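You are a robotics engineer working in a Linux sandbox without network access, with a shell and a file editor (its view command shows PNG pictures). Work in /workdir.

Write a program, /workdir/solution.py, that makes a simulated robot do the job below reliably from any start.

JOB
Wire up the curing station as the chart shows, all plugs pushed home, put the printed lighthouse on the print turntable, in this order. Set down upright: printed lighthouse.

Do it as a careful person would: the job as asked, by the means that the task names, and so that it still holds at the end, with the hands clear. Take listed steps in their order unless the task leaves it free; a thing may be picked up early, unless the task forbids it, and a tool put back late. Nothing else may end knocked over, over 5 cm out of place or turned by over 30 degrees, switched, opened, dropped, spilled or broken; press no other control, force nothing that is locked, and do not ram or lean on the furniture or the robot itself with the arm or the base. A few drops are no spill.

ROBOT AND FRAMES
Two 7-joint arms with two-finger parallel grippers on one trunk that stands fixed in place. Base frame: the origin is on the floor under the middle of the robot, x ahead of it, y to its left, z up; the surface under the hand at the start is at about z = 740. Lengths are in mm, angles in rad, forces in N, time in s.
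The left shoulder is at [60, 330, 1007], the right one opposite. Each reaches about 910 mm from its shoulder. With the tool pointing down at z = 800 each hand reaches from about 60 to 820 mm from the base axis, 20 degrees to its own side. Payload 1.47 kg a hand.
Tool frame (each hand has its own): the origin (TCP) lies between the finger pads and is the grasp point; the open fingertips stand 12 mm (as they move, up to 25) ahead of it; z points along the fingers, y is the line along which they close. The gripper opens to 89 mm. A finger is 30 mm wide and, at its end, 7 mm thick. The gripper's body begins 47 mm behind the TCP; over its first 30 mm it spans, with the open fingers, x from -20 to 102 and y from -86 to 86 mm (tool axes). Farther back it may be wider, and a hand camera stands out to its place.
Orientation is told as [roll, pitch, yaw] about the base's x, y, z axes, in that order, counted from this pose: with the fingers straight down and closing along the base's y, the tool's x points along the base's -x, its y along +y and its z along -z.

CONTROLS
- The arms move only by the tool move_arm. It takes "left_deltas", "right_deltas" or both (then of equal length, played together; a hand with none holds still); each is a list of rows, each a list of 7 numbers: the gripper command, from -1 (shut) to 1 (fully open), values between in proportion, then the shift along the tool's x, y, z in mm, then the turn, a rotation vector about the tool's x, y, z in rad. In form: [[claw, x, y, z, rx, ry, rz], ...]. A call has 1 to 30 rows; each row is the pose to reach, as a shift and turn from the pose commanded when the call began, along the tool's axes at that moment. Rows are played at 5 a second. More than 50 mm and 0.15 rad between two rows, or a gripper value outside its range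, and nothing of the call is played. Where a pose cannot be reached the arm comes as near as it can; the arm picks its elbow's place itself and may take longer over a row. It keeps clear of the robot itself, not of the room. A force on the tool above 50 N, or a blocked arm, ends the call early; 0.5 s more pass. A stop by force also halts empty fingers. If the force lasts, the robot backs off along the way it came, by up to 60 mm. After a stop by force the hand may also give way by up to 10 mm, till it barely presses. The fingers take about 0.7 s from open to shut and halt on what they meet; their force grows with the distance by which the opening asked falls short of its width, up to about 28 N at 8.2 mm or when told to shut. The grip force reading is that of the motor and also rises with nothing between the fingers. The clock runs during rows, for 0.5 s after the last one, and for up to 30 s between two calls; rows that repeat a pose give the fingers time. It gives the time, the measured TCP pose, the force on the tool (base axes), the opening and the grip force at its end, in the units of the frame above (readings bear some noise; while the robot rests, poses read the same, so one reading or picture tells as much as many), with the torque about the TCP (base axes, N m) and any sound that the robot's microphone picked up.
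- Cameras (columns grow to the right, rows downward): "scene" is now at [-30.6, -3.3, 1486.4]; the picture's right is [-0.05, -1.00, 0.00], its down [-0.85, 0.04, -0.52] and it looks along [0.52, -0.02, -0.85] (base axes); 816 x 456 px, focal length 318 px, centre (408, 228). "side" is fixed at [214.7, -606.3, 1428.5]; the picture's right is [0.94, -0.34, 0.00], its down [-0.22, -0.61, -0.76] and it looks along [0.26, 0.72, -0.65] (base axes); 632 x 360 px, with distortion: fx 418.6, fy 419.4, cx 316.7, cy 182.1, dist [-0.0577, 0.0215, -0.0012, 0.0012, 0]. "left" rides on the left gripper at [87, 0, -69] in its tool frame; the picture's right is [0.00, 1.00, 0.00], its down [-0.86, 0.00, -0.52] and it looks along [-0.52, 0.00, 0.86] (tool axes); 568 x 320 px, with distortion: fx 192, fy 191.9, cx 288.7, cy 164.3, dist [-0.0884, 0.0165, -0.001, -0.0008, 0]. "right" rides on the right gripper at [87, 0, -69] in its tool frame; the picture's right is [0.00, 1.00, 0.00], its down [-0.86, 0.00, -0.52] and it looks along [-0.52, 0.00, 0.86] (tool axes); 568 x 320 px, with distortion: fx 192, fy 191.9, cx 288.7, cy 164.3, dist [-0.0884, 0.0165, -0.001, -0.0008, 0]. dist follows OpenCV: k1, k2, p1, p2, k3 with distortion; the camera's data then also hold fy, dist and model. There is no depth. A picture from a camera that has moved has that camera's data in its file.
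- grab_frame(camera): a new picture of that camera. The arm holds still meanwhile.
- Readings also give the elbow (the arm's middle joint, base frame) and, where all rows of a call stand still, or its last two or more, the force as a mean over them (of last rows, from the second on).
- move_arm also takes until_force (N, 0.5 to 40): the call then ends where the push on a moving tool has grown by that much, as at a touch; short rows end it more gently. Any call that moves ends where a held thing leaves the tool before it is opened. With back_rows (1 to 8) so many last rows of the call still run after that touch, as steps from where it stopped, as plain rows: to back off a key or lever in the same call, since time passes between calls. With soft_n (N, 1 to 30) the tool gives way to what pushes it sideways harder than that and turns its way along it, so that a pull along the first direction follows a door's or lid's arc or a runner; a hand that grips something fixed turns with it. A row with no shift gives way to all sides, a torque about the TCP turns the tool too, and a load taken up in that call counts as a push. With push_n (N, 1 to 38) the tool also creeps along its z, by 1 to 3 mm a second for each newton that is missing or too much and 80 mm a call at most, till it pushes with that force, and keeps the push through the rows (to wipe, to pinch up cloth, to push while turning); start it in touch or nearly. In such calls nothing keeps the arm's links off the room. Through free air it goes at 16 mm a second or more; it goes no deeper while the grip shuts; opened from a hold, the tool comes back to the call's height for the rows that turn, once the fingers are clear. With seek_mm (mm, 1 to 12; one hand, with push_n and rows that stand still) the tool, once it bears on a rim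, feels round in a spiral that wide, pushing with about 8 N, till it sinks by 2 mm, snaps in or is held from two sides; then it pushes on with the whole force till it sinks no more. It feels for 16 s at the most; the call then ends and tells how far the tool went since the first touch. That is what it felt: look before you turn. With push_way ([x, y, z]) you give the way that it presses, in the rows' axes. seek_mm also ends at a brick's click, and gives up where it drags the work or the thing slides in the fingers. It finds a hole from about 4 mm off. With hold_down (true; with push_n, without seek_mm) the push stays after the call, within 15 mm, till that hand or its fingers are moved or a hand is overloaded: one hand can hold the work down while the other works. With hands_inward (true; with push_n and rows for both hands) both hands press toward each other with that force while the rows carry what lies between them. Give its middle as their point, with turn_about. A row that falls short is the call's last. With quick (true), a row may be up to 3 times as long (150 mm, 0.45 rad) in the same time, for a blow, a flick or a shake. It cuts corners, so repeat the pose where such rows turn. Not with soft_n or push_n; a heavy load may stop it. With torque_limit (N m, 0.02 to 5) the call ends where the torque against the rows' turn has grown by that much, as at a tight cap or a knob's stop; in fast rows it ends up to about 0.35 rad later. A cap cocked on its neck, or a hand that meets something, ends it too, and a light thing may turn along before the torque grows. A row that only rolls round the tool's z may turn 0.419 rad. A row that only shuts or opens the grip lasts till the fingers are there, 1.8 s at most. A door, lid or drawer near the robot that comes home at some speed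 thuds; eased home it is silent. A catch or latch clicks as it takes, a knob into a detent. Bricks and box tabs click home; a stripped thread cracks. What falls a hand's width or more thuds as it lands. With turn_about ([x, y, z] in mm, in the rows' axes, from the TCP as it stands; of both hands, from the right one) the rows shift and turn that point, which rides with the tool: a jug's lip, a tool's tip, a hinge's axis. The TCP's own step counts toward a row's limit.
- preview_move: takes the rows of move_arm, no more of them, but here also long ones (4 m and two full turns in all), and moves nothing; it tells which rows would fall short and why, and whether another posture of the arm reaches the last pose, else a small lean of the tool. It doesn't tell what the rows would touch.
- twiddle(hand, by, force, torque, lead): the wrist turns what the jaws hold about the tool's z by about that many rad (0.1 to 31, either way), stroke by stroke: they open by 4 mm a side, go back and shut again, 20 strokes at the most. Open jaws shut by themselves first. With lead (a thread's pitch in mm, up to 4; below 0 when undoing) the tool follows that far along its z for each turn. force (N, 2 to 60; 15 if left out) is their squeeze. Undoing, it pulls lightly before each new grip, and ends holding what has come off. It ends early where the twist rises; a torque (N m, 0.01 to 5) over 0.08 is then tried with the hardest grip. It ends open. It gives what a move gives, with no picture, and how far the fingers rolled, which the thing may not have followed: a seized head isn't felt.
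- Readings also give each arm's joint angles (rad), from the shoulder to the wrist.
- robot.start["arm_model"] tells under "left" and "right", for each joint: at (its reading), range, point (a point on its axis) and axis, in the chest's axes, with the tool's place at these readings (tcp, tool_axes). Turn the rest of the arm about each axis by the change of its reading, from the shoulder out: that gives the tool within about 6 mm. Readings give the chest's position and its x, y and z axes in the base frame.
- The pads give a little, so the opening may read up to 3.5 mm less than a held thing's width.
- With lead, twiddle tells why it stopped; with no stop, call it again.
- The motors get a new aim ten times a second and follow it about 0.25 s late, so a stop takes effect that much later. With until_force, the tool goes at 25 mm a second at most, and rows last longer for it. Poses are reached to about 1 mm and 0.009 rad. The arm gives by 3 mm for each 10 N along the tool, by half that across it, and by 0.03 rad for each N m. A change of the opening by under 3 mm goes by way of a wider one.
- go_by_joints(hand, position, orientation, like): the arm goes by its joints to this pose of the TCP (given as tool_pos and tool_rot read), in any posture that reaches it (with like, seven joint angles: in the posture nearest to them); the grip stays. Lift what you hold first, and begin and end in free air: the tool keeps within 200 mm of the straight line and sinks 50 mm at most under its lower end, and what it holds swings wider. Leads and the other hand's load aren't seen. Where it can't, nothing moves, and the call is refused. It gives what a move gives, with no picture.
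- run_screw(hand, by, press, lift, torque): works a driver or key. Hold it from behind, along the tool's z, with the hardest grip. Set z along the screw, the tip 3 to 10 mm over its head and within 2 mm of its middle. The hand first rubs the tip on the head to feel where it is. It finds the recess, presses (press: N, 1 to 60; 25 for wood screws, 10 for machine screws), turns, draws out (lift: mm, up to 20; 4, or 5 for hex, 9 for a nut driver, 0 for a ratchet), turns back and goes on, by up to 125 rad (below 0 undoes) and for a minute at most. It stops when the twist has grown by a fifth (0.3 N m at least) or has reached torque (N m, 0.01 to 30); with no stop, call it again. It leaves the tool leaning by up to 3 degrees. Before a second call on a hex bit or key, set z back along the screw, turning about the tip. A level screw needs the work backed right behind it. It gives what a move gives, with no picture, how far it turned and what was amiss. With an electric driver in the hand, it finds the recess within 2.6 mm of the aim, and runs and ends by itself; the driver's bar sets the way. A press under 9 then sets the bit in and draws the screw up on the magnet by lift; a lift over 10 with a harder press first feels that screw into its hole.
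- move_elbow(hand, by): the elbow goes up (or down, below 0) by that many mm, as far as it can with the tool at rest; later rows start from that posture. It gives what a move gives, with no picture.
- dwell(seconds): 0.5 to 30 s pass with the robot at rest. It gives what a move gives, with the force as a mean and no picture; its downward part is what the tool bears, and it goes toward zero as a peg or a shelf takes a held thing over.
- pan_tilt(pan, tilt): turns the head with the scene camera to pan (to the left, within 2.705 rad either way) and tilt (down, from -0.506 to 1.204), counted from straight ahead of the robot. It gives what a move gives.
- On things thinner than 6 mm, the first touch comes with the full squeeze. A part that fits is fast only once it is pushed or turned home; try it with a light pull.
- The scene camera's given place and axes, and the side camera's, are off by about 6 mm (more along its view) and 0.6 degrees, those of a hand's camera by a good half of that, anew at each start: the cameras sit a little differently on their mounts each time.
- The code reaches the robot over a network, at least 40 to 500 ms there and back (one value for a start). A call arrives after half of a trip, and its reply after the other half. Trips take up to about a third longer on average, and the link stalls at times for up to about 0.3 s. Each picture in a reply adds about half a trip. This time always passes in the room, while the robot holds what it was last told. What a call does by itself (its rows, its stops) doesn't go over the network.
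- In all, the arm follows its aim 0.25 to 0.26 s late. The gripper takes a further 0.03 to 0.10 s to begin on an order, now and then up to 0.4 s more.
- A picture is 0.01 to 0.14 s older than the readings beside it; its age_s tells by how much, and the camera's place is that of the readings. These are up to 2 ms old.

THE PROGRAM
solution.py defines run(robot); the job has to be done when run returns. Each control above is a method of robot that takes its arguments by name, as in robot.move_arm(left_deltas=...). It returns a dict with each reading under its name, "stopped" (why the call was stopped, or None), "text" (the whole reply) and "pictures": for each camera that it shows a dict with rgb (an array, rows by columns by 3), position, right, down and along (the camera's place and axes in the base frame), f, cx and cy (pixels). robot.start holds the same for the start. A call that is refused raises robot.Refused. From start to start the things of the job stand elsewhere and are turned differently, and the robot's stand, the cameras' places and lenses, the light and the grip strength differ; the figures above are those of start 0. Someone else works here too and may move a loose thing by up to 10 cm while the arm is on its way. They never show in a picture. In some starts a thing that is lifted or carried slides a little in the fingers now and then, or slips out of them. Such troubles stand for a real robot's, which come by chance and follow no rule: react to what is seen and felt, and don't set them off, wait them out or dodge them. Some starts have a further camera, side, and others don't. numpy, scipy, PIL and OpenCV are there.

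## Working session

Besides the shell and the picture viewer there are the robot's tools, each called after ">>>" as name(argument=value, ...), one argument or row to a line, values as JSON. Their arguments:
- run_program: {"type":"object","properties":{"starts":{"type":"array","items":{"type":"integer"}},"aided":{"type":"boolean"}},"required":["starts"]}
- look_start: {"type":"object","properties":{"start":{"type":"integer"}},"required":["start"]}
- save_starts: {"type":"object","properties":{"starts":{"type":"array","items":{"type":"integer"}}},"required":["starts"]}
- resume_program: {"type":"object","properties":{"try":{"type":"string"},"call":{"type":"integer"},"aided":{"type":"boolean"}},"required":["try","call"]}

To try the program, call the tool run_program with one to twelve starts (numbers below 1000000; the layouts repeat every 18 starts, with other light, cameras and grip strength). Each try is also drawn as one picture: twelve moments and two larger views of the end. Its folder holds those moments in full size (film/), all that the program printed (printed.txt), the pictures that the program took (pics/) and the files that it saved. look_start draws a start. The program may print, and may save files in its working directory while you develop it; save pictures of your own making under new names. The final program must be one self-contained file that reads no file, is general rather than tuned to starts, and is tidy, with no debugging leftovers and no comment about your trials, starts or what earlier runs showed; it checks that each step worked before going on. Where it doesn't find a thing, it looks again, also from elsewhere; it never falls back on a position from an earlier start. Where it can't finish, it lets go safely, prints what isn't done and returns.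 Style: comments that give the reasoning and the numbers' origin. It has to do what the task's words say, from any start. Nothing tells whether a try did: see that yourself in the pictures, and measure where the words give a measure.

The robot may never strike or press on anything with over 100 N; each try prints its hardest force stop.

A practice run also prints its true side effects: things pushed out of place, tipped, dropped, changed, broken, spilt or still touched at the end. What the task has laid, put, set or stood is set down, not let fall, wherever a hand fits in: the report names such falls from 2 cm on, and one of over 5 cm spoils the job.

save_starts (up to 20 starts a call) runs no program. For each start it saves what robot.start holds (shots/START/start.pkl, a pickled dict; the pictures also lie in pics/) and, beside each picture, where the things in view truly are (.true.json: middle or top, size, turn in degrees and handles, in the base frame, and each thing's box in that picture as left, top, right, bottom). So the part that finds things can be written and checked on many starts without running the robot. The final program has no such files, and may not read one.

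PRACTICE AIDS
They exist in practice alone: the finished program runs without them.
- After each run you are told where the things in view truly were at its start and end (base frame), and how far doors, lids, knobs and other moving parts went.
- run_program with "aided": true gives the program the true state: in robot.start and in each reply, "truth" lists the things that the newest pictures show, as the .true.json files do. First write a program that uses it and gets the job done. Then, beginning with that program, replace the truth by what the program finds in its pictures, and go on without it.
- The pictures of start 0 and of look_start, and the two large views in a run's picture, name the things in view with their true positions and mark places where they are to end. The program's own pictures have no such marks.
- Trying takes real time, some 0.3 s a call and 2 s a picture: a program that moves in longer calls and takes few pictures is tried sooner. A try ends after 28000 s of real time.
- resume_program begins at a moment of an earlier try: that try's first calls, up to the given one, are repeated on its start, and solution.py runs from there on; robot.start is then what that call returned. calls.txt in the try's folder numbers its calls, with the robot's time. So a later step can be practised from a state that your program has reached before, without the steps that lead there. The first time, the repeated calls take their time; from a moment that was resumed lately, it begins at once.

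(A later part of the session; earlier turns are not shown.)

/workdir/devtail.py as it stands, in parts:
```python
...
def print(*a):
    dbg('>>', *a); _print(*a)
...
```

View /workdir/runs/037_start383/film.png

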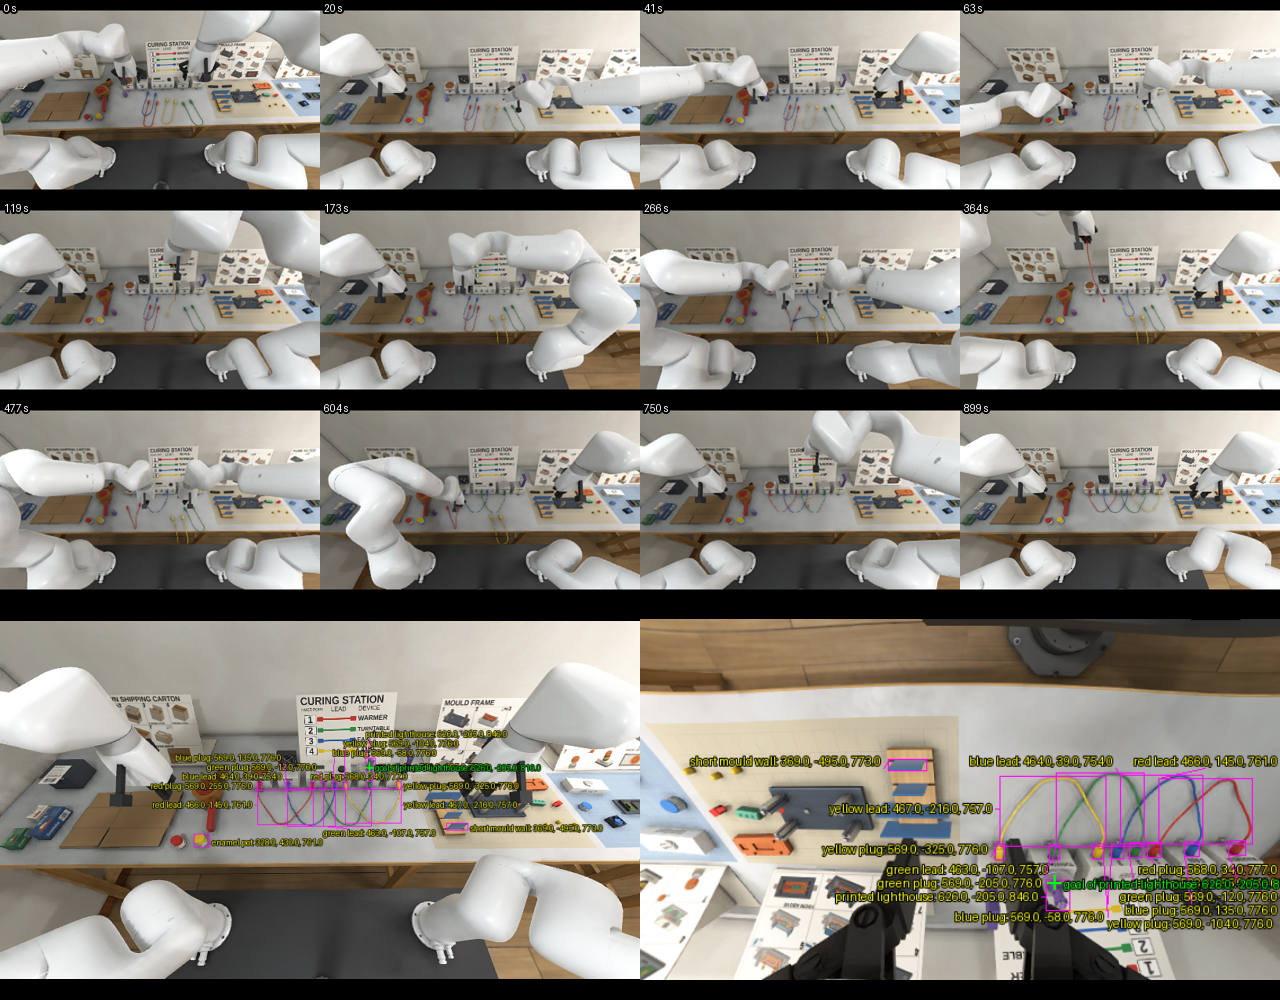

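View /workdir/runs/037_start374/film.png

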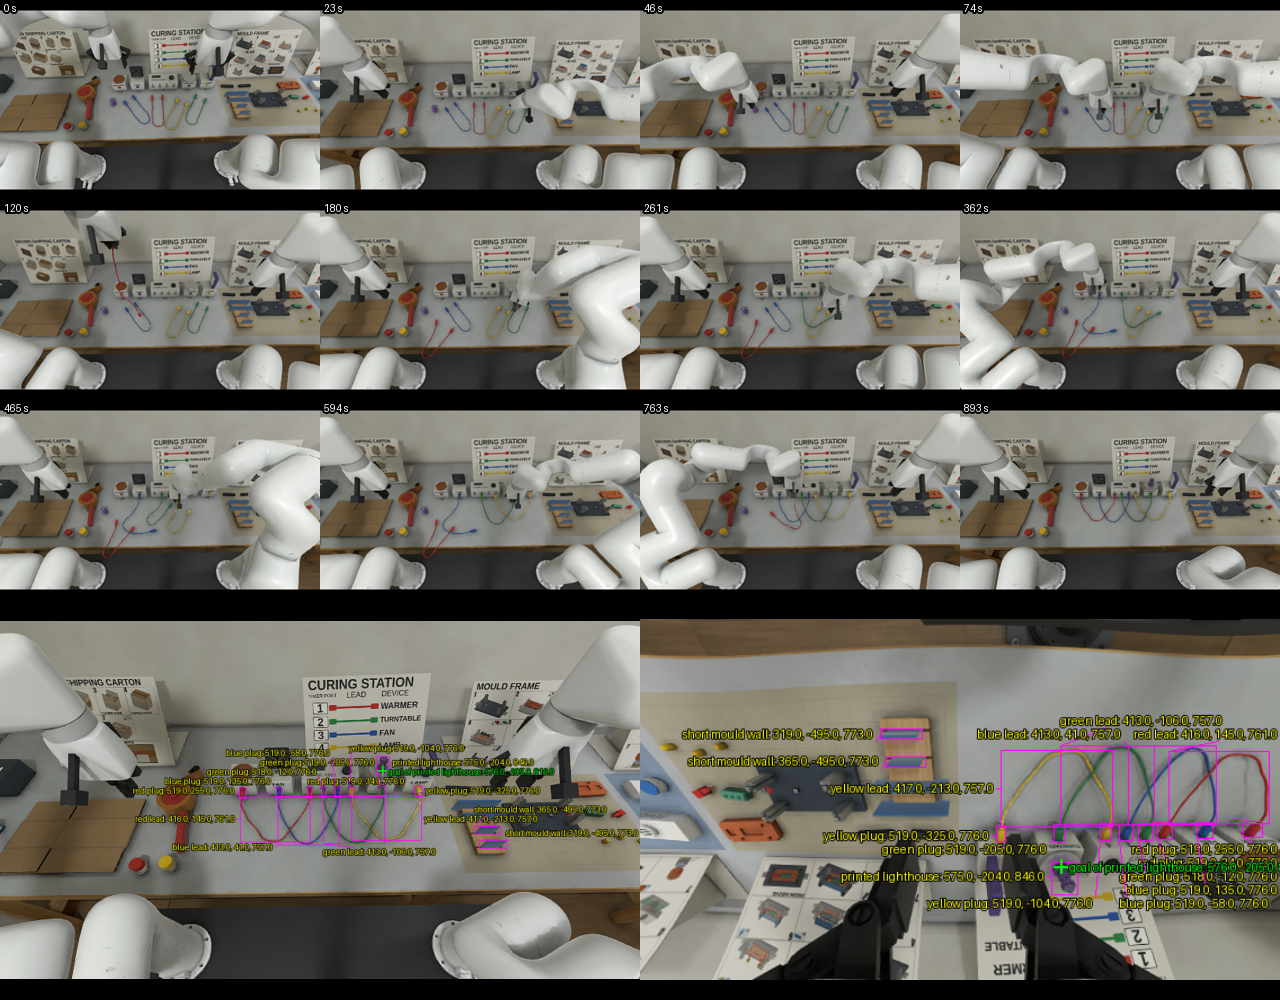

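>>> run_program(
  starts=[384,385,386,387,388,389,390,391,392,393,394,395],
)

```text
start 384: the program ran to its end; ended at 1001 s after 446 calls; force stops 0; side effects: none; picture: runs/038_start384/film.png
truly, at the start (base frame, mm): red lead middle [464.0, 31.0, 748.0]; red plug middle [584.0, 8.0, 747.0], turned -120.0 degrees; red plug middle [550.0, -49.0, 747.0], turned -120.0 degrees; green lead middle [381.0, -331.0, 743.0]; green plug middle [488.0, -274.0, 747.0], turned -78.0 degrees; green plug middle [502.0, -339.0, 747.0], turned -78.0 degrees; blue lead middle [365.0, 49.0, 743.0]; blue plug middle [483.0, 76.0, 747.0], turned -93.0 degrees; blue plug middle [479.0, 10.0, 747.0], turned -93.0 degrees; yellow lead middle [411.0, -106.0, 743.0]; yellow plug middle [531.0, -97.0, 747.0], turned -101.0 degrees; yellow plug middle [518.0, -161.0, 747.0], turned -101.0 degrees; printed lighthouse middle [462.0, 244.0, 770.0], turned -30.0 degrees; print turntable top [676.0, -255.0, 816.0], turned -90.0 degrees; enamel pot middle [378.0, 380.0, 761.0], turned -90.0 degrees; red tape gun middle [562.0, 399.0, 769.0], turned 10.0 degrees
truly, at the end (base frame, mm): red lead middle [516.0, 90.0, 758.0]; red plug middle [619.0, 205.0, 776.0], turned -90.0 degrees; red plug middle [618.0, -16.0, 775.0], turned -90.0 degrees; green lead middle [513.0, -159.0, 756.0]; green plug middle [619.0, -62.0, 776.0], turned -90.0 degrees; green plug middle [619.0, -255.0, 775.0], turned -90.0 degrees; blue lead middle [513.0, -13.0, 756.0]; blue plug middle [619.0, 85.0, 776.0], turned -90.0 degrees; blue plug middle [619.0, -108.0, 776.0], turned -90.0 degrees; yellow lead middle [517.0, -263.0, 758.0]; yellow plug middle [619.0, -154.0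, 776.0], turned -90.0 degrees; yellow plug middle [619.0, -375.0, 776.0], turned -90.0 degrees; printed lighthouse middle [674.0, -253.0, 846.0], turned -81.0 degrees; print turntable top [676.0, -255.0, 816.0], turned -90.0 degrees; enamel pot middle [378.0, 380.0, 761.0], turned -90.0 degrees; enamel pot middle [373.0, 460.0, 761.0], turned -90.0 degrees
Pushing the red plug home again.
Pushing the green plug home again.
Trying anew: an arm fell short of its goal.
Done: all plugs are home, and the lighthouse stands on the turntable.

start 385: the program ran to its end; ended at 872 s after 376 calls; force stops 0; side effects: none; picture: runs/038_start385/film.png
truly, at the start (base frame, mm): red lead middle [362.0, 139.0, 744.0]; red plug middle [473.0, 92.0, 747.0], turned -129.0 degrees; red plug middle [431.0, 40.0, 747.0], turned -129.0 degrees; green lead middle [286.0, -257.0, 743.0]; green plug middle [391.0, -198.0, 747.0], turned -76.0 degrees; green plug middle [407.0, -262.0, 747.0], turned -76.0 degrees; blue lead middle [353.0, 124.0, 745.0]; blue plug middle [434.0, 211.0, 747.0], turned -59.0 degrees; blue plug middle [470.0, 158.0, 748.0], turned -58.0 degrees; yellow lead middle [346.0, -32.0, 743.0]; yellow plug middle [460.0, -72.0, 747.0], turned -126.0 degrees; yellow plug middle [421.0, -126.0, 747.0], turned -126.0 degrees; printed lighthouse middle [415.0, 328.0, 770.0], turned 93.0 degrees; print turntable top [576.0, -205.0, 816.0], turned -90.0 degrees; red tape gun middle [462.0, 449.0, 769.0], turned 10.0 degrees; enamel pot middle [278.0, 430.0, 761.0], turned -90.0 degrees
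truly, at the end (base frame, mm): red lead middle [417.0, 144.0, 756.0]; red plug middle [519.0, 255.0, 776.0], turned -90.0 degrees; red plug middle [519.0, 34.0, 776.0], turned -90.0 degrees; green lead middle [413.0, -106.0, 757.0]; green plug middle [519.0, -12.0, 776.0], turned -90.0 degrees; green plug middle [519.0, -205.0, 776.0], turned -90.0 degrees; blue lead middle [413.0, 35.0, 755.0]; blue plug middle [519.0, 135.0, 776.0], turned -90.0 degrees; blue plug middle [518.0, -58.0, 775.0], turned -90.0 degrees; yellow lead middle [417.0, -213.0, 757.0]; yellow plug middle [519.0, -104.0, 776.0], turned -90.0 degrees; yellow plug middle [519.0, -325.0, 776.0], turned -90.0 degrees; printed lighthouse middle [575.0, -204.0, 846.0], turned 12.0 degrees; print turntable top [576.0, -205.0, 816.0], turned -90.0 degrees; short mould wall middle [319.0, -495.0, 773.0], turned -90.0 degrees; enamel pot middle [278.0, 430.0, 761.0], turned -90.0 degrees
Trying anew: the lighthouse has shifted in the fingers.
Done: all plugs are home, and the lighthouse stands on the turntable.

start 386: the program ran to its end; ended at 743 s after 363 calls; force stops 0; side effects: none; picture: runs/038_start386/film.png
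truly, at the start (base frame, mm): red lead middle [322.0, 57.0, 743.0]; red plug middle [437.0, 20.0, 747.0], turned -123.0 degrees; red plug middle [401.0, -35.0, 747.0], turned -123.0 degrees; green lead middle [326.0, -337.0, 743.0]; green plug middle [413.0, -254.0, 747.0], turned -62.0 degrees; green plug middle [444.0, -312.0, 747.0], turned -62.0 degrees; blue lead middle [274.0, 123.0, 744.0]; blue plug middle [389.0, 162.0, 747.0], turned -88.0 degrees; blue plug middle [392.0, 96.0, 747.0], turned -87.0 degrees; yellow lead middle [309.0, -131.0, 743.0]; yellow plug middle [429.0, -119.0, 747.0], turned -100.0 degrees; yellow plug middle [418.0, -184.0, 747.0], turned -100.0 degrees; printed lighthouse middle [298.0, 253.0, 770.0], turned 28.0 degrees; print turntable top [576.0, -255.0, 816.0], turned -90.0 degrees; red tape gun middle [462.0, 399.0, 769.0], turned 10.0 degrees; enamel pot middle [278.0, 380.0, 761.0], turned -90.0 degrees
truly, at the end (base frame, mm): red lead middle [417.0, 96.0, 757.0]; red plug middle [519.0, 205.0, 776.0], turned -90.0 degrees; red plug middle [519.0, -16.0, 776.0], turned -90.0 degrees; green lead middle [413.0, -159.0, 757.0]; green plug middle [519.0, -62.0, 776.0], turned -90.0 degrees; green plug middle [519.0, -255.0, 776.0], turned -90.0 degrees; blue lead middle [413.0, -13.0, 757.0]; blue plug middle [518.0, 85.0, 777.0], turned -90.0 degrees; blue plug middle [519.0, -108.0, 776.0], turned -90.0 degrees; yellow lead middle [417.0, -262.0, 758.0]; yellow plug middle [519.0, -154.0, 776.0], turned -90.0 degrees; yellow plug middle [519.0, -375.0, 776.0], turned -90.0 degrees; printed lighthouse middle [577.0, -253.0, 846.0], turned 28.0 degrees; print turntable top [576.0, -255.0, 816.0], turned -90.0 degrees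; enamel pot middle [278.0, 380.0, 761.0], turned -90.0 degrees; enamel pot middle [273.0, 460.0, 761.0], turned -90.0 degrees
Done: all plugs are home, and the lighthouse stands on the turntable.

start 387: the program ran to its end; ended at 751 s after 398 calls; force stops 0; side effects: none; picture: runs/038_start387/film.png
truly, at the start (base frame, mm): red lead middle [259.0, 121.0, 743.0]; red plug middle [373.0, 161.0, 747.0], turned -86.0 degrees; red plug middle [377.0, 95.0, 747.0], turned -86.0 degrees; green lead middle [294.0, -128.0, 743.0]; green plug middle [413.0, -106.0, 747.0], turned -96.0 degrees; green plug middle [406.0, -172.0, 747.0], turned -96.0 degrees; blue lead middle [329.0, 296.0, 743.0]; blue plug middle [449.0, 284.0, 747.0], turned -112.0 degrees; blue plug middle [424.0, 222.0, 747.0], turned -112.0 degrees; yellow lead middle [309.0, -35.0, 743.0]; yellow plug middle [405.0, 38.0, 747.0], turned -68.0 degrees; yellow plug middle [429.0, -23.0, 747.0], turned -68.0 degrees; printed lighthouse middle [369.0, 384.0, 770.0], turned -177.0 degrees; print turntable top [576.0, -105.0, 816.0], turned -90.0 degrees; red tape gun middle [462.0, 549.0, 769.0], turned 10.0 degrees; enamel pot middle [278.0, 530.0, 761.0], turned -90.0 degrees
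truly, at the end (base frame, mm): red lead middle [416.0, 243.0, 757.0]; red plug middle [519.0, 355.0, 776.0], turned -90.0 degrees; red plug middle [519.0, 134.0, 776.0], turned -90.0 degrees; green lead middle [413.0, -6.0, 758.0]; green plug middle [519.0, 88.0, 776.0], turned -90.0 degrees; green plug middle [518.0, -105.0, 777.0], turned -90.0 degrees; blue lead middle [413.0, 138.0, 757.0]; blue plug middle [519.0, 235.0, 776.0], turned -90.0 degrees; blue plug middle [519.0, 42.0, 776.0], turned -90.0 degrees; yellow lead middle [417.0, -113.0, 757.0]; yellow plug middle [519.0, -4.0, 776.0], turned -90.0 degrees; yellow plug middle [519.0, -225.0, 776.0], turned -90.0 degrees; printed lighthouse middle [576.0, -104.0, 846.0], turned -173.0 degrees; print turntable top [576.0, -105.0, 816.0], turned -90.0 degrees; short mould wall middle [319.0, -395.0, 773.0], turned -90.0 degrees; short mould wall middle [365.0, -395.0, 773.0], turned -90.0 degrees
Done: all plugs are home, and the lighthouse stands on the turntable.

start 388: the program ran to its end; ended at 807 s after 422 calls; force stops 0; side effects: none; picture: runs/038_start388/film.png
truly, at the start (base frame, mm): red lead middle [427.0, 189.0, 743.0]; red plug middle [540.0, 147.0, 747.0], turned -125.0 degrees; red plug middle [502.0, 94.0, 747.0], turned -125.0 degrees; green lead middle [432.0, -220.0, 743.0]; green plug middle [538.0, -163.0, 747.0], turned -77.0 degrees; green plug middle [553.0, -227.0, 747.0], turned -77.0 degrees; blue lead middle [370.0, 226.0, 744.0]; blue plug middle [451.0, 316.0, 747.0], turned -58.0 degrees; blue plug middle [486.0, 259.0, 747.0], turned -57.0 degrees; yellow lead middle [488.0, 8.0, 743.0]; yellow plug middle [604.0, -23.0, 747.0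], turned -121.0 degrees; yellow plug middle [571.0, -80.0, 747.0], turned -121.0 degrees; printed lighthouse middle [500.0, 387.0, 770.0], turned -158.0 degrees; print turntable top [676.0, -105.0, 816.0], turned -90.0 degrees; short mould wall middle [419.0, -395.0, 773.0], turned -90.0 degrees; short mould wall middle [465.0, -395.0, 773.0], turned -90.0 degrees
truly, at the end (base frame, mm): red lead middle [517.0, 243.0, 756.0]; red plug middle [619.0, 355.0, 776.0], turned -90.0 degrees; red plug middle [619.0, 134.0, 776.0], turned -90.0 degrees; green lead middle [513.0, -10.0, 758.0]; green plug middle [619.0, 88.0, 776.0], turned -90.0 degrees; green plug middle [619.0, -105.0, 776.0], turned -90.0 degrees; blue lead middle [513.0, 137.0, 757.0]; blue plug middle [619.0, 235.0, 776.0], turned -90.0 degrees; blue plug middle [619.0, 42.0, 776.0], turned -90.0 degrees; yellow lead middle [517.0, -113.0, 756.0]; yellow plug middle [619.0, -4.0, 776.0], turned -90.0 degrees; yellow plug middle [619.0, -225.0, 776.0], turned -90.0 degrees; printed lighthouse middle [678.0, -103.0, 846.0], turned -157.0 degrees; print turntable top [676.0, -105.0, 816.0], turned -90.0 degrees; short mould wall middle [419.0, -395.0, 773.0], turned -90.0 degrees; short mould wall middle [465.0, -395.0, 773.0], turned -90.0 degrees
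Pushing the red plug home again.
Done: all plugs are home, and the lighthouse stands on the turntable.

start 389: the program ran to its end; ended at 821 s after 421 calls; force stops 0; side effects: none; picture: runs/038_start389/film.png
truly, at the start (base frame, mm): red lead middle [312.0, -28.0, 744.0]; red plug middle [429.0, 30.0, 747.0], turned -79.0 degrees; red plug middle [420.0, -38.0, 747.0], turned -69.0 degrees; green lead middle [264.0, -92.0, 745.0]; green plug middle [382.0, -119.0, 747.0], turned -119.0 degrees; green plug middle [349.0, -178.0, 747.0], turned -122.0 degrees; blue lead middle [353.0, 197.0, 743.0]; blue plug middle [457.0, 259.0, 747.0], turned -75.0 degrees; blue plug middle [473.0, 195.0, 747.0], turned -75.0 degrees; yellow lead middle [340.0, -92.0, 754.0]; yellow plug middle [451.0, -84.0, 749.0], turned -102.0 degrees; yellow plug middle [457.0, -134.0, 750.0], turned -106.0 degrees; printed lighthouse middle [390.0, 290.0, 770.0], turned -68.0 degrees; print turntable top [576.0, -205.0, 816.0], turned -90.0 degrees; enamel pot middle [278.0, 430.0, 761.0], turned -90.0 degrees
truly, at the end (base frame, mm): red lead middle [417.0, 145.0, 755.0]; red plug middle [518.0, 255.0, 776.0], turned -90.0 degrees; red plug middle [519.0, 34.0, 776.0], turned -90.0 degrees; green lead middle [413.0, -112.0, 760.0]; green plug middle [519.0, -205.0, 776.0], turned 8.0 degrees; green plug middle [519.0, -12.0, 776.0], turned -82.0 degrees; blue lead middle [413.0, 35.0, 757.0]; blue plug middle [519.0, 135.0, 776.0], turned -90.0 degrees; blue plug middle [519.0, -58.0, 776.0], turned -90.0 degrees; yellow lead middle [417.0, -212.0, 763.0]; yellow plug middle [519.0, -104.0, 776.0], turned -90.0 degrees; yellow plug middle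 [519.0, -325.0, 777.0], turned -90.0 degrees; printed lighthouse middle [576.0, -207.0, 846.0], turned -137.0 degrees; print turntable top [576.0, -205.0, 816.0], turned -90.0 degrees; short mould wall middle [319.0, -495.0, 773.0], turned -90.0 degrees; short mould wall middle [365.0, -495.0, 773.0], turned -90.0 degrees
Pushing the red plug home again.
Trying anew: the lighthouse is no longer where it was.
Done: all plugs are home, and the lighthouse stands on the turntable.

start 390: the program ran to its end; ended at 775 s after 401 calls; force stops 0; side effects: none; picture: runs/038_start390/film.png
truly, at the start (base frame, mm): red lead middle [416.0, 139.0, 744.0]; red plug middle [522.0, 195.0, 747.0], turned -75.0 degrees; red plug middle [537.0, 132.0, 747.0], turned -79.0 degrees; green lead middle [471.0, -97.0, 743.0]; green plug middle [591.0, -107.0, 747.0], turned -111.0 degrees; green plug middle [568.0, -169.0, 747.0], turned -111.0 degrees; blue lead middle [304.0, 246.0, 741.0]; blue plug middle [424.0, 261.0, 747.0], turned -99.0 degrees; blue plug middle [413.0, 196.0, 747.0], turned -99.0 degrees; yellow lead middle [432.0, 67.0, 744.0]; yellow plug middle [552.0, 75.0, 747.0], turned -100.0 degrees; yellow plug middle [539.0, 10.0, 747.0], turned -102.0 degrees; printed lighthouse middle [480.0, 423.0, 770.0], turned 152.0 degrees; print turntable top [675.0, -55.0, 816.0], turned -90.0 degrees; short mould wall middle [419.0, -345.0, 773.0], turned -90.0 degrees; short mould wall middle [465.0, -345.0, 773.0], turned -90.0 degrees
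truly, at the end (base frame, mm): red lead middle [517.0, 292.0, 758.0]; red plug middle [619.0, 405.0, 776.0], turned -90.0 degrees; red plug middle [618.0, 184.0, 777.0], turned -90.0 degrees; green lead middle [512.0, 41.0, 758.0]; green plug middle [619.0, 138.0, 776.0], turned -90.0 degrees; green plug middle [619.0, -55.0, 776.0], turned -90.0 degrees; blue lead middle [513.0, 187.0, 756.0]; blue plug middle [619.0, 285.0, 776.0], turned -90.0 degrees; blue plug middle [619.0, 92.0, 776.0], turned -90.0 degrees; yellow lead middle [517.0, -66.0, 760.0]; yellow plug middle [619.0, -175.0, 776.0], turned 90.0 degrees; yellow plug middle [619.0, 46.0, 776.0], turned 90.0 degrees; printed lighthouse middle [676.0, -53.0, 846.0], turned 163.0 degrees; print turntable top [675.0, -55.0, 816.0], turned -90.0 degrees; short mould wall middle [419.0, -345.0, 773.0], turned -90.0 degrees; short mould wall middle [465.0, -345.0, 773.0], turned -90.0 degrees
Done: all plugs are home, and the lighthouse stands on the turntable.

start 391: the program ran to its end; ended at 736 s after 421 calls; force stops 0; side effects: none; picture: runs/038_start391/film.png
truly, at the start (base frame, mm): red lead middle [352.0, -30.0, 743.0]; red plug middle [444.0, 48.0, 747.0], turned -65.0 degrees; red plug middle [471.0, -11.0, 747.0], turned -65.0 degrees; green lead middle [344.0, -249.0, 744.0]; green plug middle [464.0, -264.0, 747.0], turned -113.0 degrees; green plug middle [438.0, -325.0, 747.0], turned -113.0 degrees; blue lead middle [343.0, 157.0, 743.0]; blue plug middle [460.0, 185.0, 747.0], turned -92.0 degrees; blue plug middle [457.0, 119.0, 747.0], turned -92.0 degrees; yellow lead middle [393.0, -211.0, 743.0]; yellow plug middle [496.0, -147.0, 747.0],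 turned -76.0 degrees; yellow plug middle [513.0, -211.0, 747.0], turned -76.0 degrees; printed lighthouse middle [349.0, 69.0, 770.0], turned -111.0 degrees; print turntable top [576.0, -255.0, 816.0], turned -90.0 degrees; long mould wall middle [411.0, -545.0, 773.0], turned -90.0 degrees; long mould wall middle [457.0, -545.0, 773.0], turned -90.0 degrees
truly, at the end (base frame, mm): red lead middle [417.0, 93.0, 757.0]; red plug middle [518.0, 205.0, 776.0], turned -90.0 degrees; red plug middle [518.0, -16.0, 776.0], turned -90.0 degrees; green lead middle [413.0, -156.0, 756.0]; green plug middle [519.0, -62.0, 776.0], turned -90.0 degrees; green plug middle [519.0, -255.0, 776.0], turned -90.0 degrees; blue lead middle [412.0, -10.0, 758.0]; blue plug middle [519.0, 85.0, 776.0], turned -90.0 degrees; blue plug middle [519.0, -108.0, 776.0], turned -90.0 degrees; yellow lead middle [417.0, -266.0, 756.0]; yellow plug middle [519.0, -154.0, 776.0], turned -90.0 degrees; yellow plug middle [519.0, -375.0, 776.0], turned -90.0 degrees; printed lighthouse middle [576.0, -255.0, 846.0], turned -47.0 degrees; print turntable top [576.0, -255.0, 816.0], turned -90.0 degrees; enamel pot middle [278.0, 380.0, 761.0], turned -90.0 degrees; enamel pot middle [273.0, 460.0, 761.0], turned -90.0 degrees
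Pushing the green plug home again.
Done: all plugs are home, and the lighthouse stands on the turntable.

start 392: the program ran to its end; ended at 934 s after 415 calls; force stops 0; side effects: none; picture: runs/038_start392/film.png
truly, at the start (base frame, mm): red lead middle [349.0, 6.0, 743.0]; red plug middle [465.0, 40.0, 747.0], turned -89.0 degrees; red plug middle [466.0, -26.0, 747.0], turned -89.0 degrees; green lead middle [348.0, -214.0, 743.0]; green plug middle [465.0, -243.0, 747.0], turned -120.0 degrees; green plug middle [432.0, -300.0, 747.0], turned -120.0 degrees; blue lead middle [359.0, 117.0, 743.0]; blue plug middle [432.0, 213.0, 747.0], turned -53.0 degrees; blue plug middle [471.0, 160.0, 747.0], turned -53.0 degrees; yellow lead middle [321.0, -92.0, 743.0]; yellow plug middle [439.0, -120.0, 747.0], turned -119.0 degrees; yellow plug middle [406.0, -178.0, 747.0], turned -119.0 degrees; printed lighthouse middle [429.0, 286.0, 770.0], turned -128.0 degrees; print turntable top [576.0, -205.0, 816.0], turned -90.0 degrees; long mould wall middle [411.0, -495.0, 773.0], turned -90.0 degrees; red tape gun middle [462.0, 449.0, 769.0], turned 10.0 degrees
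truly, at the end (base frame, mm): red lead middle [416.0, 143.0, 758.0]; red plug middle [519.0, 255.0, 776.0], turned -90.0 degrees; red plug middle [519.0, 34.0, 776.0], turned -90.0 degrees; green lead middle [413.0, -106.0, 756.0]; green plug middle [519.0, -12.0, 776.0], turned -90.0 degrees; green plug middle [519.0, -205.0, 776.0], turned -90.0 degrees; blue lead middle [413.0, 40.0, 757.0]; blue plug middle [518.0, 135.0, 776.0], turned -90.0 degrees; blue plug middle [519.0, -58.0, 776.0], turned -90.0 degrees; yellow lead middle [417.0, -216.0, 757.0]; yellow plug middle [519.0, -104.0, 776.0], turned -90.0 degrees; yellow plug middle [519.0, -325.0, 776.0], turned -90.0 degrees; printed lighthouse middle [576.0, -204.0, 846.0], turned 178.0 degrees; print turntable top [576.0, -205.0, 816.0], turned -90.0 degrees; short mould wall middle [319.0, -495.0, 773.0], turned -90.0 degrees; short mould wall middle [365.0, -495.0, 773.0], turned -90.0 degrees
Done: all plugs are home, and the lighthouse stands on the turntable.

start 393: the program ran to its end; ended at 798 s after 413 calls; force stops 0; side effects: none; picture: runs/038_start393/film.png
truly, at the start (base frame, mm): red lead middle [360.0, 147.0, 743.0]; red plug middle [479.0, 165.0, 747.0], turned -97.0 degrees; red plug middle [471.0, 100.0, 747.0], turned -97.0 degrees; green lead middle [329.0, -166.0, 743.0]; green plug middle [450.0, -163.0, 747.0], turned -105.0 degrees; green plug middle [433.0, -227.0, 747.0], turned -105.0 degrees; blue lead middle [358.0, 314.0, 743.0]; blue plug middle [479.0, 314.0, 747.0], turned -106.0 degrees; blue plug middle [461.0, 250.0, 747.0], turned -106.0 degrees; yellow lead middle [367.0, -20.0, 743.0]; yellow plug middle [487.0, -28.0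, 747.0], turned -109.0 degrees; yellow plug middle [465.0, -90.0, 747.0], turned -109.0 degrees; printed lighthouse middle [344.0, 415.0, 770.0], turned -93.0 degrees; print turntable top [576.0, -105.0, 816.0], turned -90.0 degrees; long mould wall middle [457.0, -395.0, 773.0], turned -90.0 degrees; long mould wall middle [411.0, -395.0, 773.0], turned -90.0 degrees
truly, at the end (base frame, mm): red lead middle [417.0, 243.0, 758.0]; red plug middle [519.0, 355.0, 776.0], turned -90.0 degrees; red plug middle [519.0, 134.0, 776.0], turned -90.0 degrees; green lead middle [413.0, -6.0, 757.0]; green plug middle [519.0, 88.0, 776.0], turned -90.0 degrees; green plug middle [519.0, -105.0, 776.0], turned -90.0 degrees; blue lead middle [413.0, 140.0, 757.0]; blue plug middle [519.0, 235.0, 776.0], turned -90.0 degrees; blue plug middle [519.0, 42.0, 776.0], turned -90.0 degrees; yellow lead middle [417.0, -113.0, 756.0]; yellow plug middle [519.0, -4.0, 776.0], turned -90.0 degrees; yellow plug middle [519.0, -225.0, 776.0], turned -90.0 degrees; printed lighthouse middle [573.0, -104.0, 846.0], turned -90.0 degrees; print turntable top [576.0, -105.0, 816.0], turned -90.0 degrees; short mould wall middle [319.0, -395.0, 773.0], turned -90.0 degrees; short mould wall middle [365.0, -395.0, 773.0], turned -90.0 degrees
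Pushing the yellow plug home again.
Done: all plugs are home, and the lighthouse stands on the turntable.

start 394: the program ran to its end; ended at 646 s after 364 calls; force stops 0; side effects: none; picture: runs/038_start394/film.png
truly, at the start (base frame, mm): red lead middle [494.0, 86.0, 744.0]; red plug middle [619.0, 89.0, 747.0], turned -104.0 degrees; red plug middle [594.0, 26.0, 747.0], turned -101.0 degrees; green lead middle [508.0, -291.0, 743.0]; green plug middle [627.0, -275.0, 747.0], turned -98.0 degrees; green plug middle [618.0, -340.0, 747.0], turned -98.0 degrees; blue lead middle [482.0, 124.0, 744.0]; blue plug middle [573.0, 202.0, 747.0], turned -65.0 degrees; blue plug middle [602.0, 143.0, 747.0], turned -67.0 degrees; yellow lead middle [459.0, -109.0, 743.0]; yellow plug middle [579.0, -116.0, 747.0], turned -109.0 degrees; yellow plug middle [558.0, -178.0, 747.0], turned -109.0 degrees; printed lighthouse middle [610.0, 309.0, 770.0], turned -7.0 degrees; print turntable top [726.0, -205.0, 816.0], turned -90.0 degrees; short mould wall middle [469.0, -495.0, 773.0], turned -90.0 degrees; short mould wall middle [515.0, -495.0, 773.0], turned -90.0 degrees
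truly, at the end (base frame, mm): red lead middle [567.0, 144.0, 756.0]; red plug middle [669.0, 255.0, 776.0], turned -90.0 degrees; red plug middle [669.0, 34.0, 776.0], turned -90.0 degrees; green lead middle [563.0, -106.0, 758.0]; green plug middle [669.0, -12.0, 776.0], turned -90.0 degrees; green plug middle [669.0, -205.0, 776.0], turned -90.0 degrees; blue lead middle [563.0, 37.0, 757.0]; blue plug middle [669.0, 135.0, 776.0], turned -90.0 degrees; blue plug middle [669.0, -58.0, 776.0], turned -90.0 degrees; yellow lead middle [567.0, -213.0, 756.0]; yellow plug middle [669.0, -104.0, 776.0], turned -90.0 degrees; yellow plug middle [669.0, -325.0, 776.0], turned -90.0 degrees; printed lighthouse middle [727.0, -205.0, 846.0], turned -53.0 degrees; print turntable top [726.0, -205.0, 816.0], turned -90.0 degrees; enamel pot middle [428.0, 430.0, 761.0], turned -90.0 degrees; enamel pot middle [423.0, 510.0, 761.0], turned -90.0 degrees
Pushing the blue plug home again.
Done: all plugs are home, and the lighthouse stands on the turntable.

start 395: the program ran to its end; ended at 872 s after 415 calls; force stops 0; side effects: none; picture: runs/038_start395/film.png
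truly, at the start (base frame, mm): red lead middle [352.0, -14.0, 744.0]; red plug middle [442.0, 65.0, 747.0], turned -66.0 degrees; red plug middle [472.0, 6.0, 747.0], turned -65.0 degrees; green lead middle [321.0, -231.0, 743.0]; green plug middle [441.0, -229.0, 747.0], turned -105.0 degrees; green plug middle [424.0, -293.0, 747.0], turned -105.0 degrees; blue lead middle [331.0, 218.0, 743.0]; blue plug middle [456.0, 239.0, 747.0], turned -118.0 degrees; blue plug middle [426.0, 180.0, 747.0], turned -118.0 degrees; yellow lead middle [353.0, -67.0, 744.0]; yellow plug middle [474.0, -58.0, 747.0], turned -102.0 degrees; yellow plug middle [460.0, -121.0, 747.0], turned -97.0 degrees; printed lighthouse middle [275.0, 253.0, 770.0], turned 103.0 degrees; print turntable top [576.0, -205.0, 816.0], turned -90.0 degrees; wiring chart middle [765.0, -56.0, 873.0], turned -94.0 degrees; long mould wall middle [411.0, -495.0, 773.0], turned -90.0 degrees
truly, at the end (base frame, mm): red lead middle [417.0, 143.0, 756.0]; red plug middle [519.0, 255.0, 776.0], turned -90.0 degrees; red plug middle [519.0, 34.0, 775.0], turned -90.0 degrees; green lead middle [413.0, -110.0, 757.0]; green plug middle [519.0, -12.0, 776.0], turned -90.0 degrees; green plug middle [519.0, -205.0, 776.0], turned -90.0 degrees; blue lead middle [416.0, 24.0, 757.0]; blue plug middle [518.0, 135.0, 776.0], turned -90.0 degrees; blue plug middle [519.0, -58.0, 776.0], turned -90.0 degrees; yellow lead middle [417.0, -214.0, 756.0]; yellow plug middle [519.0, -104.0, 776.0], turned -90.0 degrees; yellow plug middle [519.0, -325.0, 776.0], turned -90.0 degrees; printed lighthouse middle [575.0, -204.0, 846.0], turned -12.0 degrees; print turntable top [576.0, -205.0, 816.0], turned -90.0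 degrees; short mould wall middle [319.0, -495.0, 773.0], turned -90.0 degrees; short mould wall middle [365.0, -495.0, 773.0], turned -90.0 degrees
Done: all plugs are home, and the lighthouse stands on the turntable.
```

```bash
cd /workdir && ls runs/038_start385 && ls runs/038_start385/pics | grep png | tail -14 && tail -45 runs/038_start385/calls.txt | cut -c1-170; echo; tail -36 runs/038_start384/calls.txt | cut -c1-200
```

```text
calls.txt
film
film.png
pics
printed.txt
solution.py
360_right.png
362_left.png
365_left.png
368_right.png
371_right.png
373_left.png
382_right.png
384_right.png
389_right.png
397_right.png
403_right.png
405_right.png
409_right.png
415_right.png
332 785.4 s grab_frame
333 788.5 s move_arm
334 789.0 s grab_frame
335 791.6 s move_arm
336 794.5 s go_by_joints
337 795.0 s preview_move
338 795.6 s preview_move
339 796.1 s preview_move
340 796.7 s preview_move
341 800.1 s move_arm
342 803.3 s move_arm
343 803.8 s grab_frame
344 807.7 s move_arm
345 808.3 s grab_frame
346 810.0 s move_arm
347 811.5 s move_arm
348 818.5 s move_arm
349 820.5 s move_arm
350 821.0 s grab_frame
351 822.8 s move_arm
352 824.3 s move_arm
353 825.7 s move_arm
354 827.7 s move_arm
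355 829.2 s move_arm
356 831.5 s move_arm
357 831.9 s grab_frame
358 835.1 s move_arm
359 837.9 s go_by_joints
360 838.5 s preview_move
361 841.1 s move_arm
362 844.1 s move_arm
363 844.7 s grab_frame
364 848.7 s move_arm
365 849.2 s grab_frame
366 850.9 s move_arm
367 852.3 s move_arm
368 854.2 s move_arm
369 854.7 s grab_frame
370 858.6 s move_arm
371 863.1 s move_arm
372 864.5 s move_arm
373 866.5 s move_arm
374 867.1 s grab_frame
375 870.3 s move_arm
376 871.7 s move_arm

411 925.5 s grab_frame
412 927.2 s move_arm
413 929.6 s move_arm
414 930.0 s grab_frame
415 933.2 s move_arm
416 933.7 s grab_frame
417 936.0 s move_arm
418 939.1 s go_by_joints
419 939.5 s preview_move
420 941.9 s move_arm
421 943.2 s move_arm
422 944.5 s move_arm
423 946.1 s move_arm
424 950.9 s move_arm
425 952.9 s move_arm
426 953.3 s grab_frame
427 955.6 s move_arm
428 959.0 s go_by_joints
429 959.5 s preview_move
430 963.7 s move_arm
431 966.7 s move_arm
432 967.1 s grab_frame
433 970.8 s move_arm
434 971.2 s grab_frame
435 972.9 s move_arm
436 974.4 s move_arm
437 981.4 s move_arm
438 982.9 s move_arm
439 983.4 s grab_frame
440 987.5 s move_arm
441 991.9 s move_arm
442 993.3 s move_arm
443 995.3 s move_arm
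444 995.8 s grab_frame
445 999.5 s move_arm
446 1000.9 s move_arm
```

```bash
cd /workdir && md5sum solution.py && grep -n -i -E "\b(trial|start [0-9]|run [0-9]|earlier run|debug|todo|xxx|layout)" solution.py; python3 - <<'EOF'
import ast,re
src=open('/workdir/solution.py').read()
t=ast.parse(src)
names=[n.name for n in ast.walk(t) if isinstance(n,(ast.FunctionDef,ast.ClassDef))]
names+=[n.id for n in ast.walk(t) if isinstance(n,ast.Name) and isinstance(n.ctx,ast.Store) and n.id.isupper()]
names+=[a.asname or a.name for n in ast.walk(t) if isinstance(n,(ast.Import,ast.ImportFrom)) for a in n.names]
print('unused:',[n for n in set(names) if len(re.findall(r'\b'+n+r'\b',src))<2])
EOF
sed -n 105,345p solution.py
```

```text
2878d6b23a0612a7906ad98d9265bb8e  solution.py
443:            trial = start.nudged(x @ free)
444:            return np.concatenate([patch.drawn(trial) - patch.seen for patch in patches] + [0.7 * x])
unused: []

# ---------------------------------------------------------------- pictures
class View:
    """One picture with its camera, told in the station's frame."""

    def __init__(self, picture, station=Frame(), mount=np.zeros(6)):
        self.rgb = picture['rgb']
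        u, _, v = np.linalg.svd(np.array([picture['right'], picture['down'], picture['along']]).T)
        self.given = Frame(picture['position'], u @ v)
        self.focal = np.array([picture['f'], picture.get('fy', picture['f'])], float)
        self.centre = np.array([picture['cx'], picture['cy']], float)
        self.dist = np.array(picture.get('dist', np.zeros(5)), float)
        self._maps = {}
        self.place_in(station, mount)

    def place_in(self, station, mount=np.zeros(6)):
        """The mount (shift, rotation vector) corrects the camera's given pose."""
        self.camera = station.relate(self.given.nudged(mount))

    def project(self, points):
        """Pixels of points; those behind or far beside the camera fall off the picture."""
        local = self.camera.inner(points)
        depth = np.maximum(local[..., 2], 1e-3)
        x, y = np.clip(local[..., 0] / depth, -3, 3), np.clip(local[..., 1] / depth, -3, 3)
        k1, k2, p1, p2, k3 = self.dist
        r2 = x * x + y * y
        gain = 1 + r2 * (k1 + r2 * (k2 + r2 * k3))
        bent = np.stack([x * gain + 2 * p1 * x * y + p2 * (r2 + 2 * x * x),
                         y * gain + 2 * p2 * x * y + p1 * (r2 + 2 * y * y)], -1)
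        return bent * self.focal + self.centre

    def scale_at(self, point):
        """Pixels per mm."""
        return self.focal[0] / max(self.camera.inner(point)[2], 20.0)

    def at_pixels(self, image, pixels, outside=0.0, how=cv2.INTER_LINEAR):
        flat = pixels.reshape(-1, pixels.shape[-2], 2).astype(np.float32)
        values = cv2.remap(image, flat, None, how, borderMode=cv2.BORDER_CONSTANT, borderValue=(outside,) * 3)
        return values.reshape(pixels.shape[:-1] + image.shape[2:])

    def at_points(self, image, points, outside=0.0, how=cv2.INTER_LINEAR):
        return self.at_pixels(image, self.project(points), outside, how)

    @property
    def balanced(self):
        """The picture scaled so that its grey parts (bench, boxes, wall) are about (1, 1, 1)."""
        if 'balanced' not in self._maps:
            rgb = self.rgb.astype(np.float32)
            pixels = rgb[::3, ::3].reshape(-1, 3)
            pixels = pixels[pixels.max(1) > 0.5 * np.percentile(pixels.max(1), 80)]
            white = np.median(pixels, 0)
            for spread in (0.2, 0.08):
                scaled = pixels / white
                white = np.median(pixels[np.ptp(scaled, axis=1) < spread * scaled.max(1)], 0)
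            self._maps['balanced'] = rgb / white
        return self._maps['balanced']

    def colour(self, name):
        """How much of each pixel has this colour: about 1 on a lit plug, 0 on grey and black."""
        if name not in self._maps:
            hue, full, gate = COLOURS[name]
            r, g, b = np.moveaxis(self.balanced, -1, 0)
            along = ((r - (g + b) / 2) + 0.866j * (g - b)) * np.exp(-1j * np.radians(hue))
            # Faint pixels have a noisy hue, so the gate has a little room of its own there.
            excess = np.abs(along.imag) - np.tan(np.radians(gate)) * along.real - 0.02
            share = np.maximum(along.real, 0) / full * np.clip(1 - excess / 0.04, 0, 1)
            self._maps[name] = share.astype(np.float32)
        return self._maps[name]

    def hidden(self, name):
        """1 where a thing of this colour would not show.

        That is behind the black fingers or another colour, and before a device's coloured ring.
        """
        if ('hidden', name) not in self._maps:
            others = np.max([self.colour(other) for other in COLOURS if other != name], 0)
            cover = (others > 0.3) | ((self.balanced.max(2) < 0.3) & (self.colour(name) < 0.1))
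            cover = (ndimage.binary_dilation(cover, np.ones((3, 3))) & (self.colour(name) < 0.5)).astype(np.float32)
            for y in DEVICE_Y:
                self.paint(cover, ring_at(y) + turned_part((0.0, RING_RADIUS + 1.5)), 1.0)
            self._maps['hidden', name] = cover
        return self._maps['hidden', name]

    def paint(self, image, points, value):
        """Fills the outline of the points' hull, and one more pixel around it."""
        if self.camera.inner(points)[:, 2].min() > 20.0:
            outline = cv2.convexHull(np.round(self.project(points)).astype(np.int32))
            cv2.fillConvexPoly(image, outline, value)
            cv2.polylines(image, [outline], True, value, 2)


def grid(origin, row_axis, rows, column_axis, columns):
    """Points origin + row * row_axis + column * column_axis, as an array of rows by columns."""
    return (np.asarray(origin, float) + np.asarray(rows)[:, None, None] * np.asarray(row_axis)
            + np.asarray(columns)[None, :, None] * np.asarray(column_axis))


def peak_of(scores):
    """Row, column (to a fraction of a cell) and height of the highest score."""
    row, column = np.unravel_index(np.argmax(scores), scores.shape)
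    place = [float(row), float(column)]
    for axis, (index, line) in enumerate(((row, scores[:, column]), (column, scores[row]))):
        if 0 < index < len(line) - 1:
            before, here, after = line[index - 1:index + 2]
            place[axis] += 0.5 * (before - after) / min(before - 2 * here + after, -1e-9)
    return place[0], place[1], float(scores[row, column])


# ---------------------------------------------------------------- the station and its chart
def ring_at(y):
    return np.array([0.0, y, RING_Z])


def find_station(view):
    """The station's frame, roughly, from its four coloured socket rings in a scene picture."""
    step = 3.0
    view.place_in(Frame())
    xs, ys = np.arange(350.0, 900.0, step), np.arange(-750.0, 750.0, step)
    points = grid((BENCH_Z + RING_Z) * UP, AHEAD, xs, LEFT, ys)
    spots = []
    for name in LEADS:
        top = view.at_points(view.colour(name), points)
        spots.append(cv2.GaussianBlur(top, None, 1.5) - 2 * cv2.GaussianBlur(top, None, 7.0))
    spots = ndimage.maximum_filter(np.array(spots), (1, 3, 3))
    best = (0.0, None)
    for yaw in np.radians(np.arange(-12.0, 12.5, 0.5)):
        slots = np.array([np.roll(spots, (round(y * np.sin(yaw) / step), round(-y * np.cos(yaw) / step)), (1, 2))
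                          for y in DEVICE_Y]).clip(0, 0.6)
        # Each slot holds a ring and each colour fills a slot; the weakest of them counts most.
        both = np.concatenate([slots.max(0), slots.max(1)])
        row, column, score = peak_of(cv2.GaussianBlur(both.min(0) + 0.2 * both.mean(0), None, 1.0))
        if score > best[0]:
            best = (score, level_frame(xs[0] + step * row, ys[0] + step * column, BENCH_Z, yaw))
    if best[0] < 0.11:      # a soft picture of the rings gives 0.2, a chance match less than 0.08
        raise Trouble('the station is not in sight')
    view.place_in(best[1])
    return best[1]


def read_chart(view):
    """The leads' colours in the order of the chart's rows, which is that of ports 1 to 4."""
    step = 2.0
    # The chart leans behind the boxes; on an upright plane near it each lead is a long level bar.
    points = grid(150.0 * AHEAD, UP, np.arange(310.0, 20.0, -step), LEFT, np.arange(-330.0, 330.0, step))
    rows = {}
    for name in LEADS:
        drawn = ndimage.maximum_filter(view.at_points(view.colour(name), points), (5, 1))
        bar = ndimage.percentile_filter(drawn, 10, (1, 45), mode='constant')
        row, _, strength = peak_of(cv2.GaussianBlur(bar, None, 2.0))
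        if strength < 0.12:
            raise Trouble(f'the chart\'s {name} row is not in sight')
        rows[name] = row * step
    gaps = np.diff(sorted(rows.values()))
    if gaps.min() < 20.0 or np.ptp(gaps) > 0.4 * gaps.mean():       # they are evenly spaced
        raise Trouble('the chart\'s rows cannot be told apart')
    return sorted(LEADS, key=rows.get)


def ring_match(view, depth, low_y, high_y, reach):
    """Likeness to a socket (dark hole, mid-tone ring, white face) over the plane x = depth."""
    step, half = 0.5, 29
    radius = np.hypot(*np.mgrid[-half:half + 1, -half:half + 1]) * step
    pattern = np.clip(radius - HOLE_RADIUS + 0.5, 0, 1) + np.clip(radius - RING_RADIUS + 0.5, 0, 1)
    margin = reach + half * step
    zs, ys = RING_Z + np.arange(-margin, margin + step, step), np.arange(low_y - margin, high_y + margin + step, step)
    front = view.at_points(view.balanced.min(2), grid(depth * AHEAD, UP, zs, LEFT, ys), how=cv2.INTER_CUBIC)
    return cv2.matchTemplate(front, pattern.astype(np.float32), cv2.TM_CCOEFF_NORMED), zs[half:-half], ys[half:-half]


def shift_station(view, station):
    """The rough station moved so that its eight sockets fall on the rings in a hand's picture."""
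    view.place_in(station)
    shifts = np.arange(-36.0, 37.0)
    best = (0.0, None)
    for depth in shifts[::6]:
        scores, _, ys = ring_match(view, depth, min(SOCKET_Y) + shifts[0], max(SOCKET_Y) + shifts[-1], 12.0)
        line = ndimage.maximum_filter1d(np.maximum(scores.max(0) - 0.6, 0), 9)
        total = ndimage.gaussian_filter1d(sum(np.interp(shifts + y, ys, line) for y in SOCKET_Y), 2)
        if total.max() > best[0]:
            best = (total.max(), station.carry(Frame([depth, shifts[total.argmax()], 0.0])))
    if best[0] < 1.0:
        raise Trouble('the sockets are not in sight')
    return best[1]


def rings_seen(view, reach=14.0):
    """Where on the plane of the fronts each socket shows that is clear in the picture."""
    found = {}
    for y in SOCKET_Y:
        scores, zs, ys = ring_match(view, 0.0, y, y, reach)
        row, column, score = peak_of(scores)
        if score > 0.88:
            found[y] = np.array([0.0, np.interp(column, range(len(ys)), ys), np.interp(row, range(len(zs)), zs)])
    return found


def calibrate(views, station):
    """The station's frame and the camera's mount that agree with all sightings by one hand.

    A hand camera's given pose is some mm off.  Views with the hand turned and leaned differently
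    tell that error from the station's place.  Each arm gets its own frame, which takes up the
    errors of that arm.
    """
    sightings = []
    for view in views:
        view.place_in(station)
        found = rings_seen(view)
        if found:
            sightings.append((view, [ring_at(y) for y in found], view.project(list(found.values()))))
    if sum(len(rings) for _, rings, _ in sightings) < 12:
        raise Trouble('too few sockets were seen')
    spread = np.array([4.0] * 3 + [0.007] * 3)      # the stated mounting error, mm and rad

    def misses(x):
        for view in views:
            view.place_in(level_frame(*x[:4]), x[4:] * spread)
        parts = [(view.project(rings) - pixels).ravel() for view, rings, pixels in sightings]
        return np.concatenate(parts + [0.15 * x[4:]])

    start = np.concatenate([station.place, [station.yaw], np.zeros(6)])
    best = least_squares(misses, start, x_scale='jac', loss='soft_l1', f_scale=0.3).x
    if np.median(np.abs(misses(best))) > 0.4:       # px; a right match leaves about 0.1
        raise Trouble('the sightings of the sockets disagree')
    return level_frame(*best[:4]), best[4:] * spread


def ring_colours(views):
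    """Which device socket belongs to each lead: its ring has the lead's colour."""
    angles = np.linspace(0, 2 * np.pi, 16, endpoint=False)[:, None]
    points = np.array([ring_at(y) + 7.5 * (np.cos(angles) * UP + np.sin(angles) * LEFT) for y in DEVICE_Y])
    devices = {}
    for name in LEADS:
        shares = np.max([np.median(v.at_points(v.colour(name), points), 1) for v in views], 0)
        if shares.max() < 0.4:
            raise Trouble(f'no device has a {name} socket')
        devices[name] = DEVICE_Y[int(shares.argmax())]
    return devices


# ---------------------------------------------------------------- shapes fitted to pictures
def rounded_box(half, radius):
```

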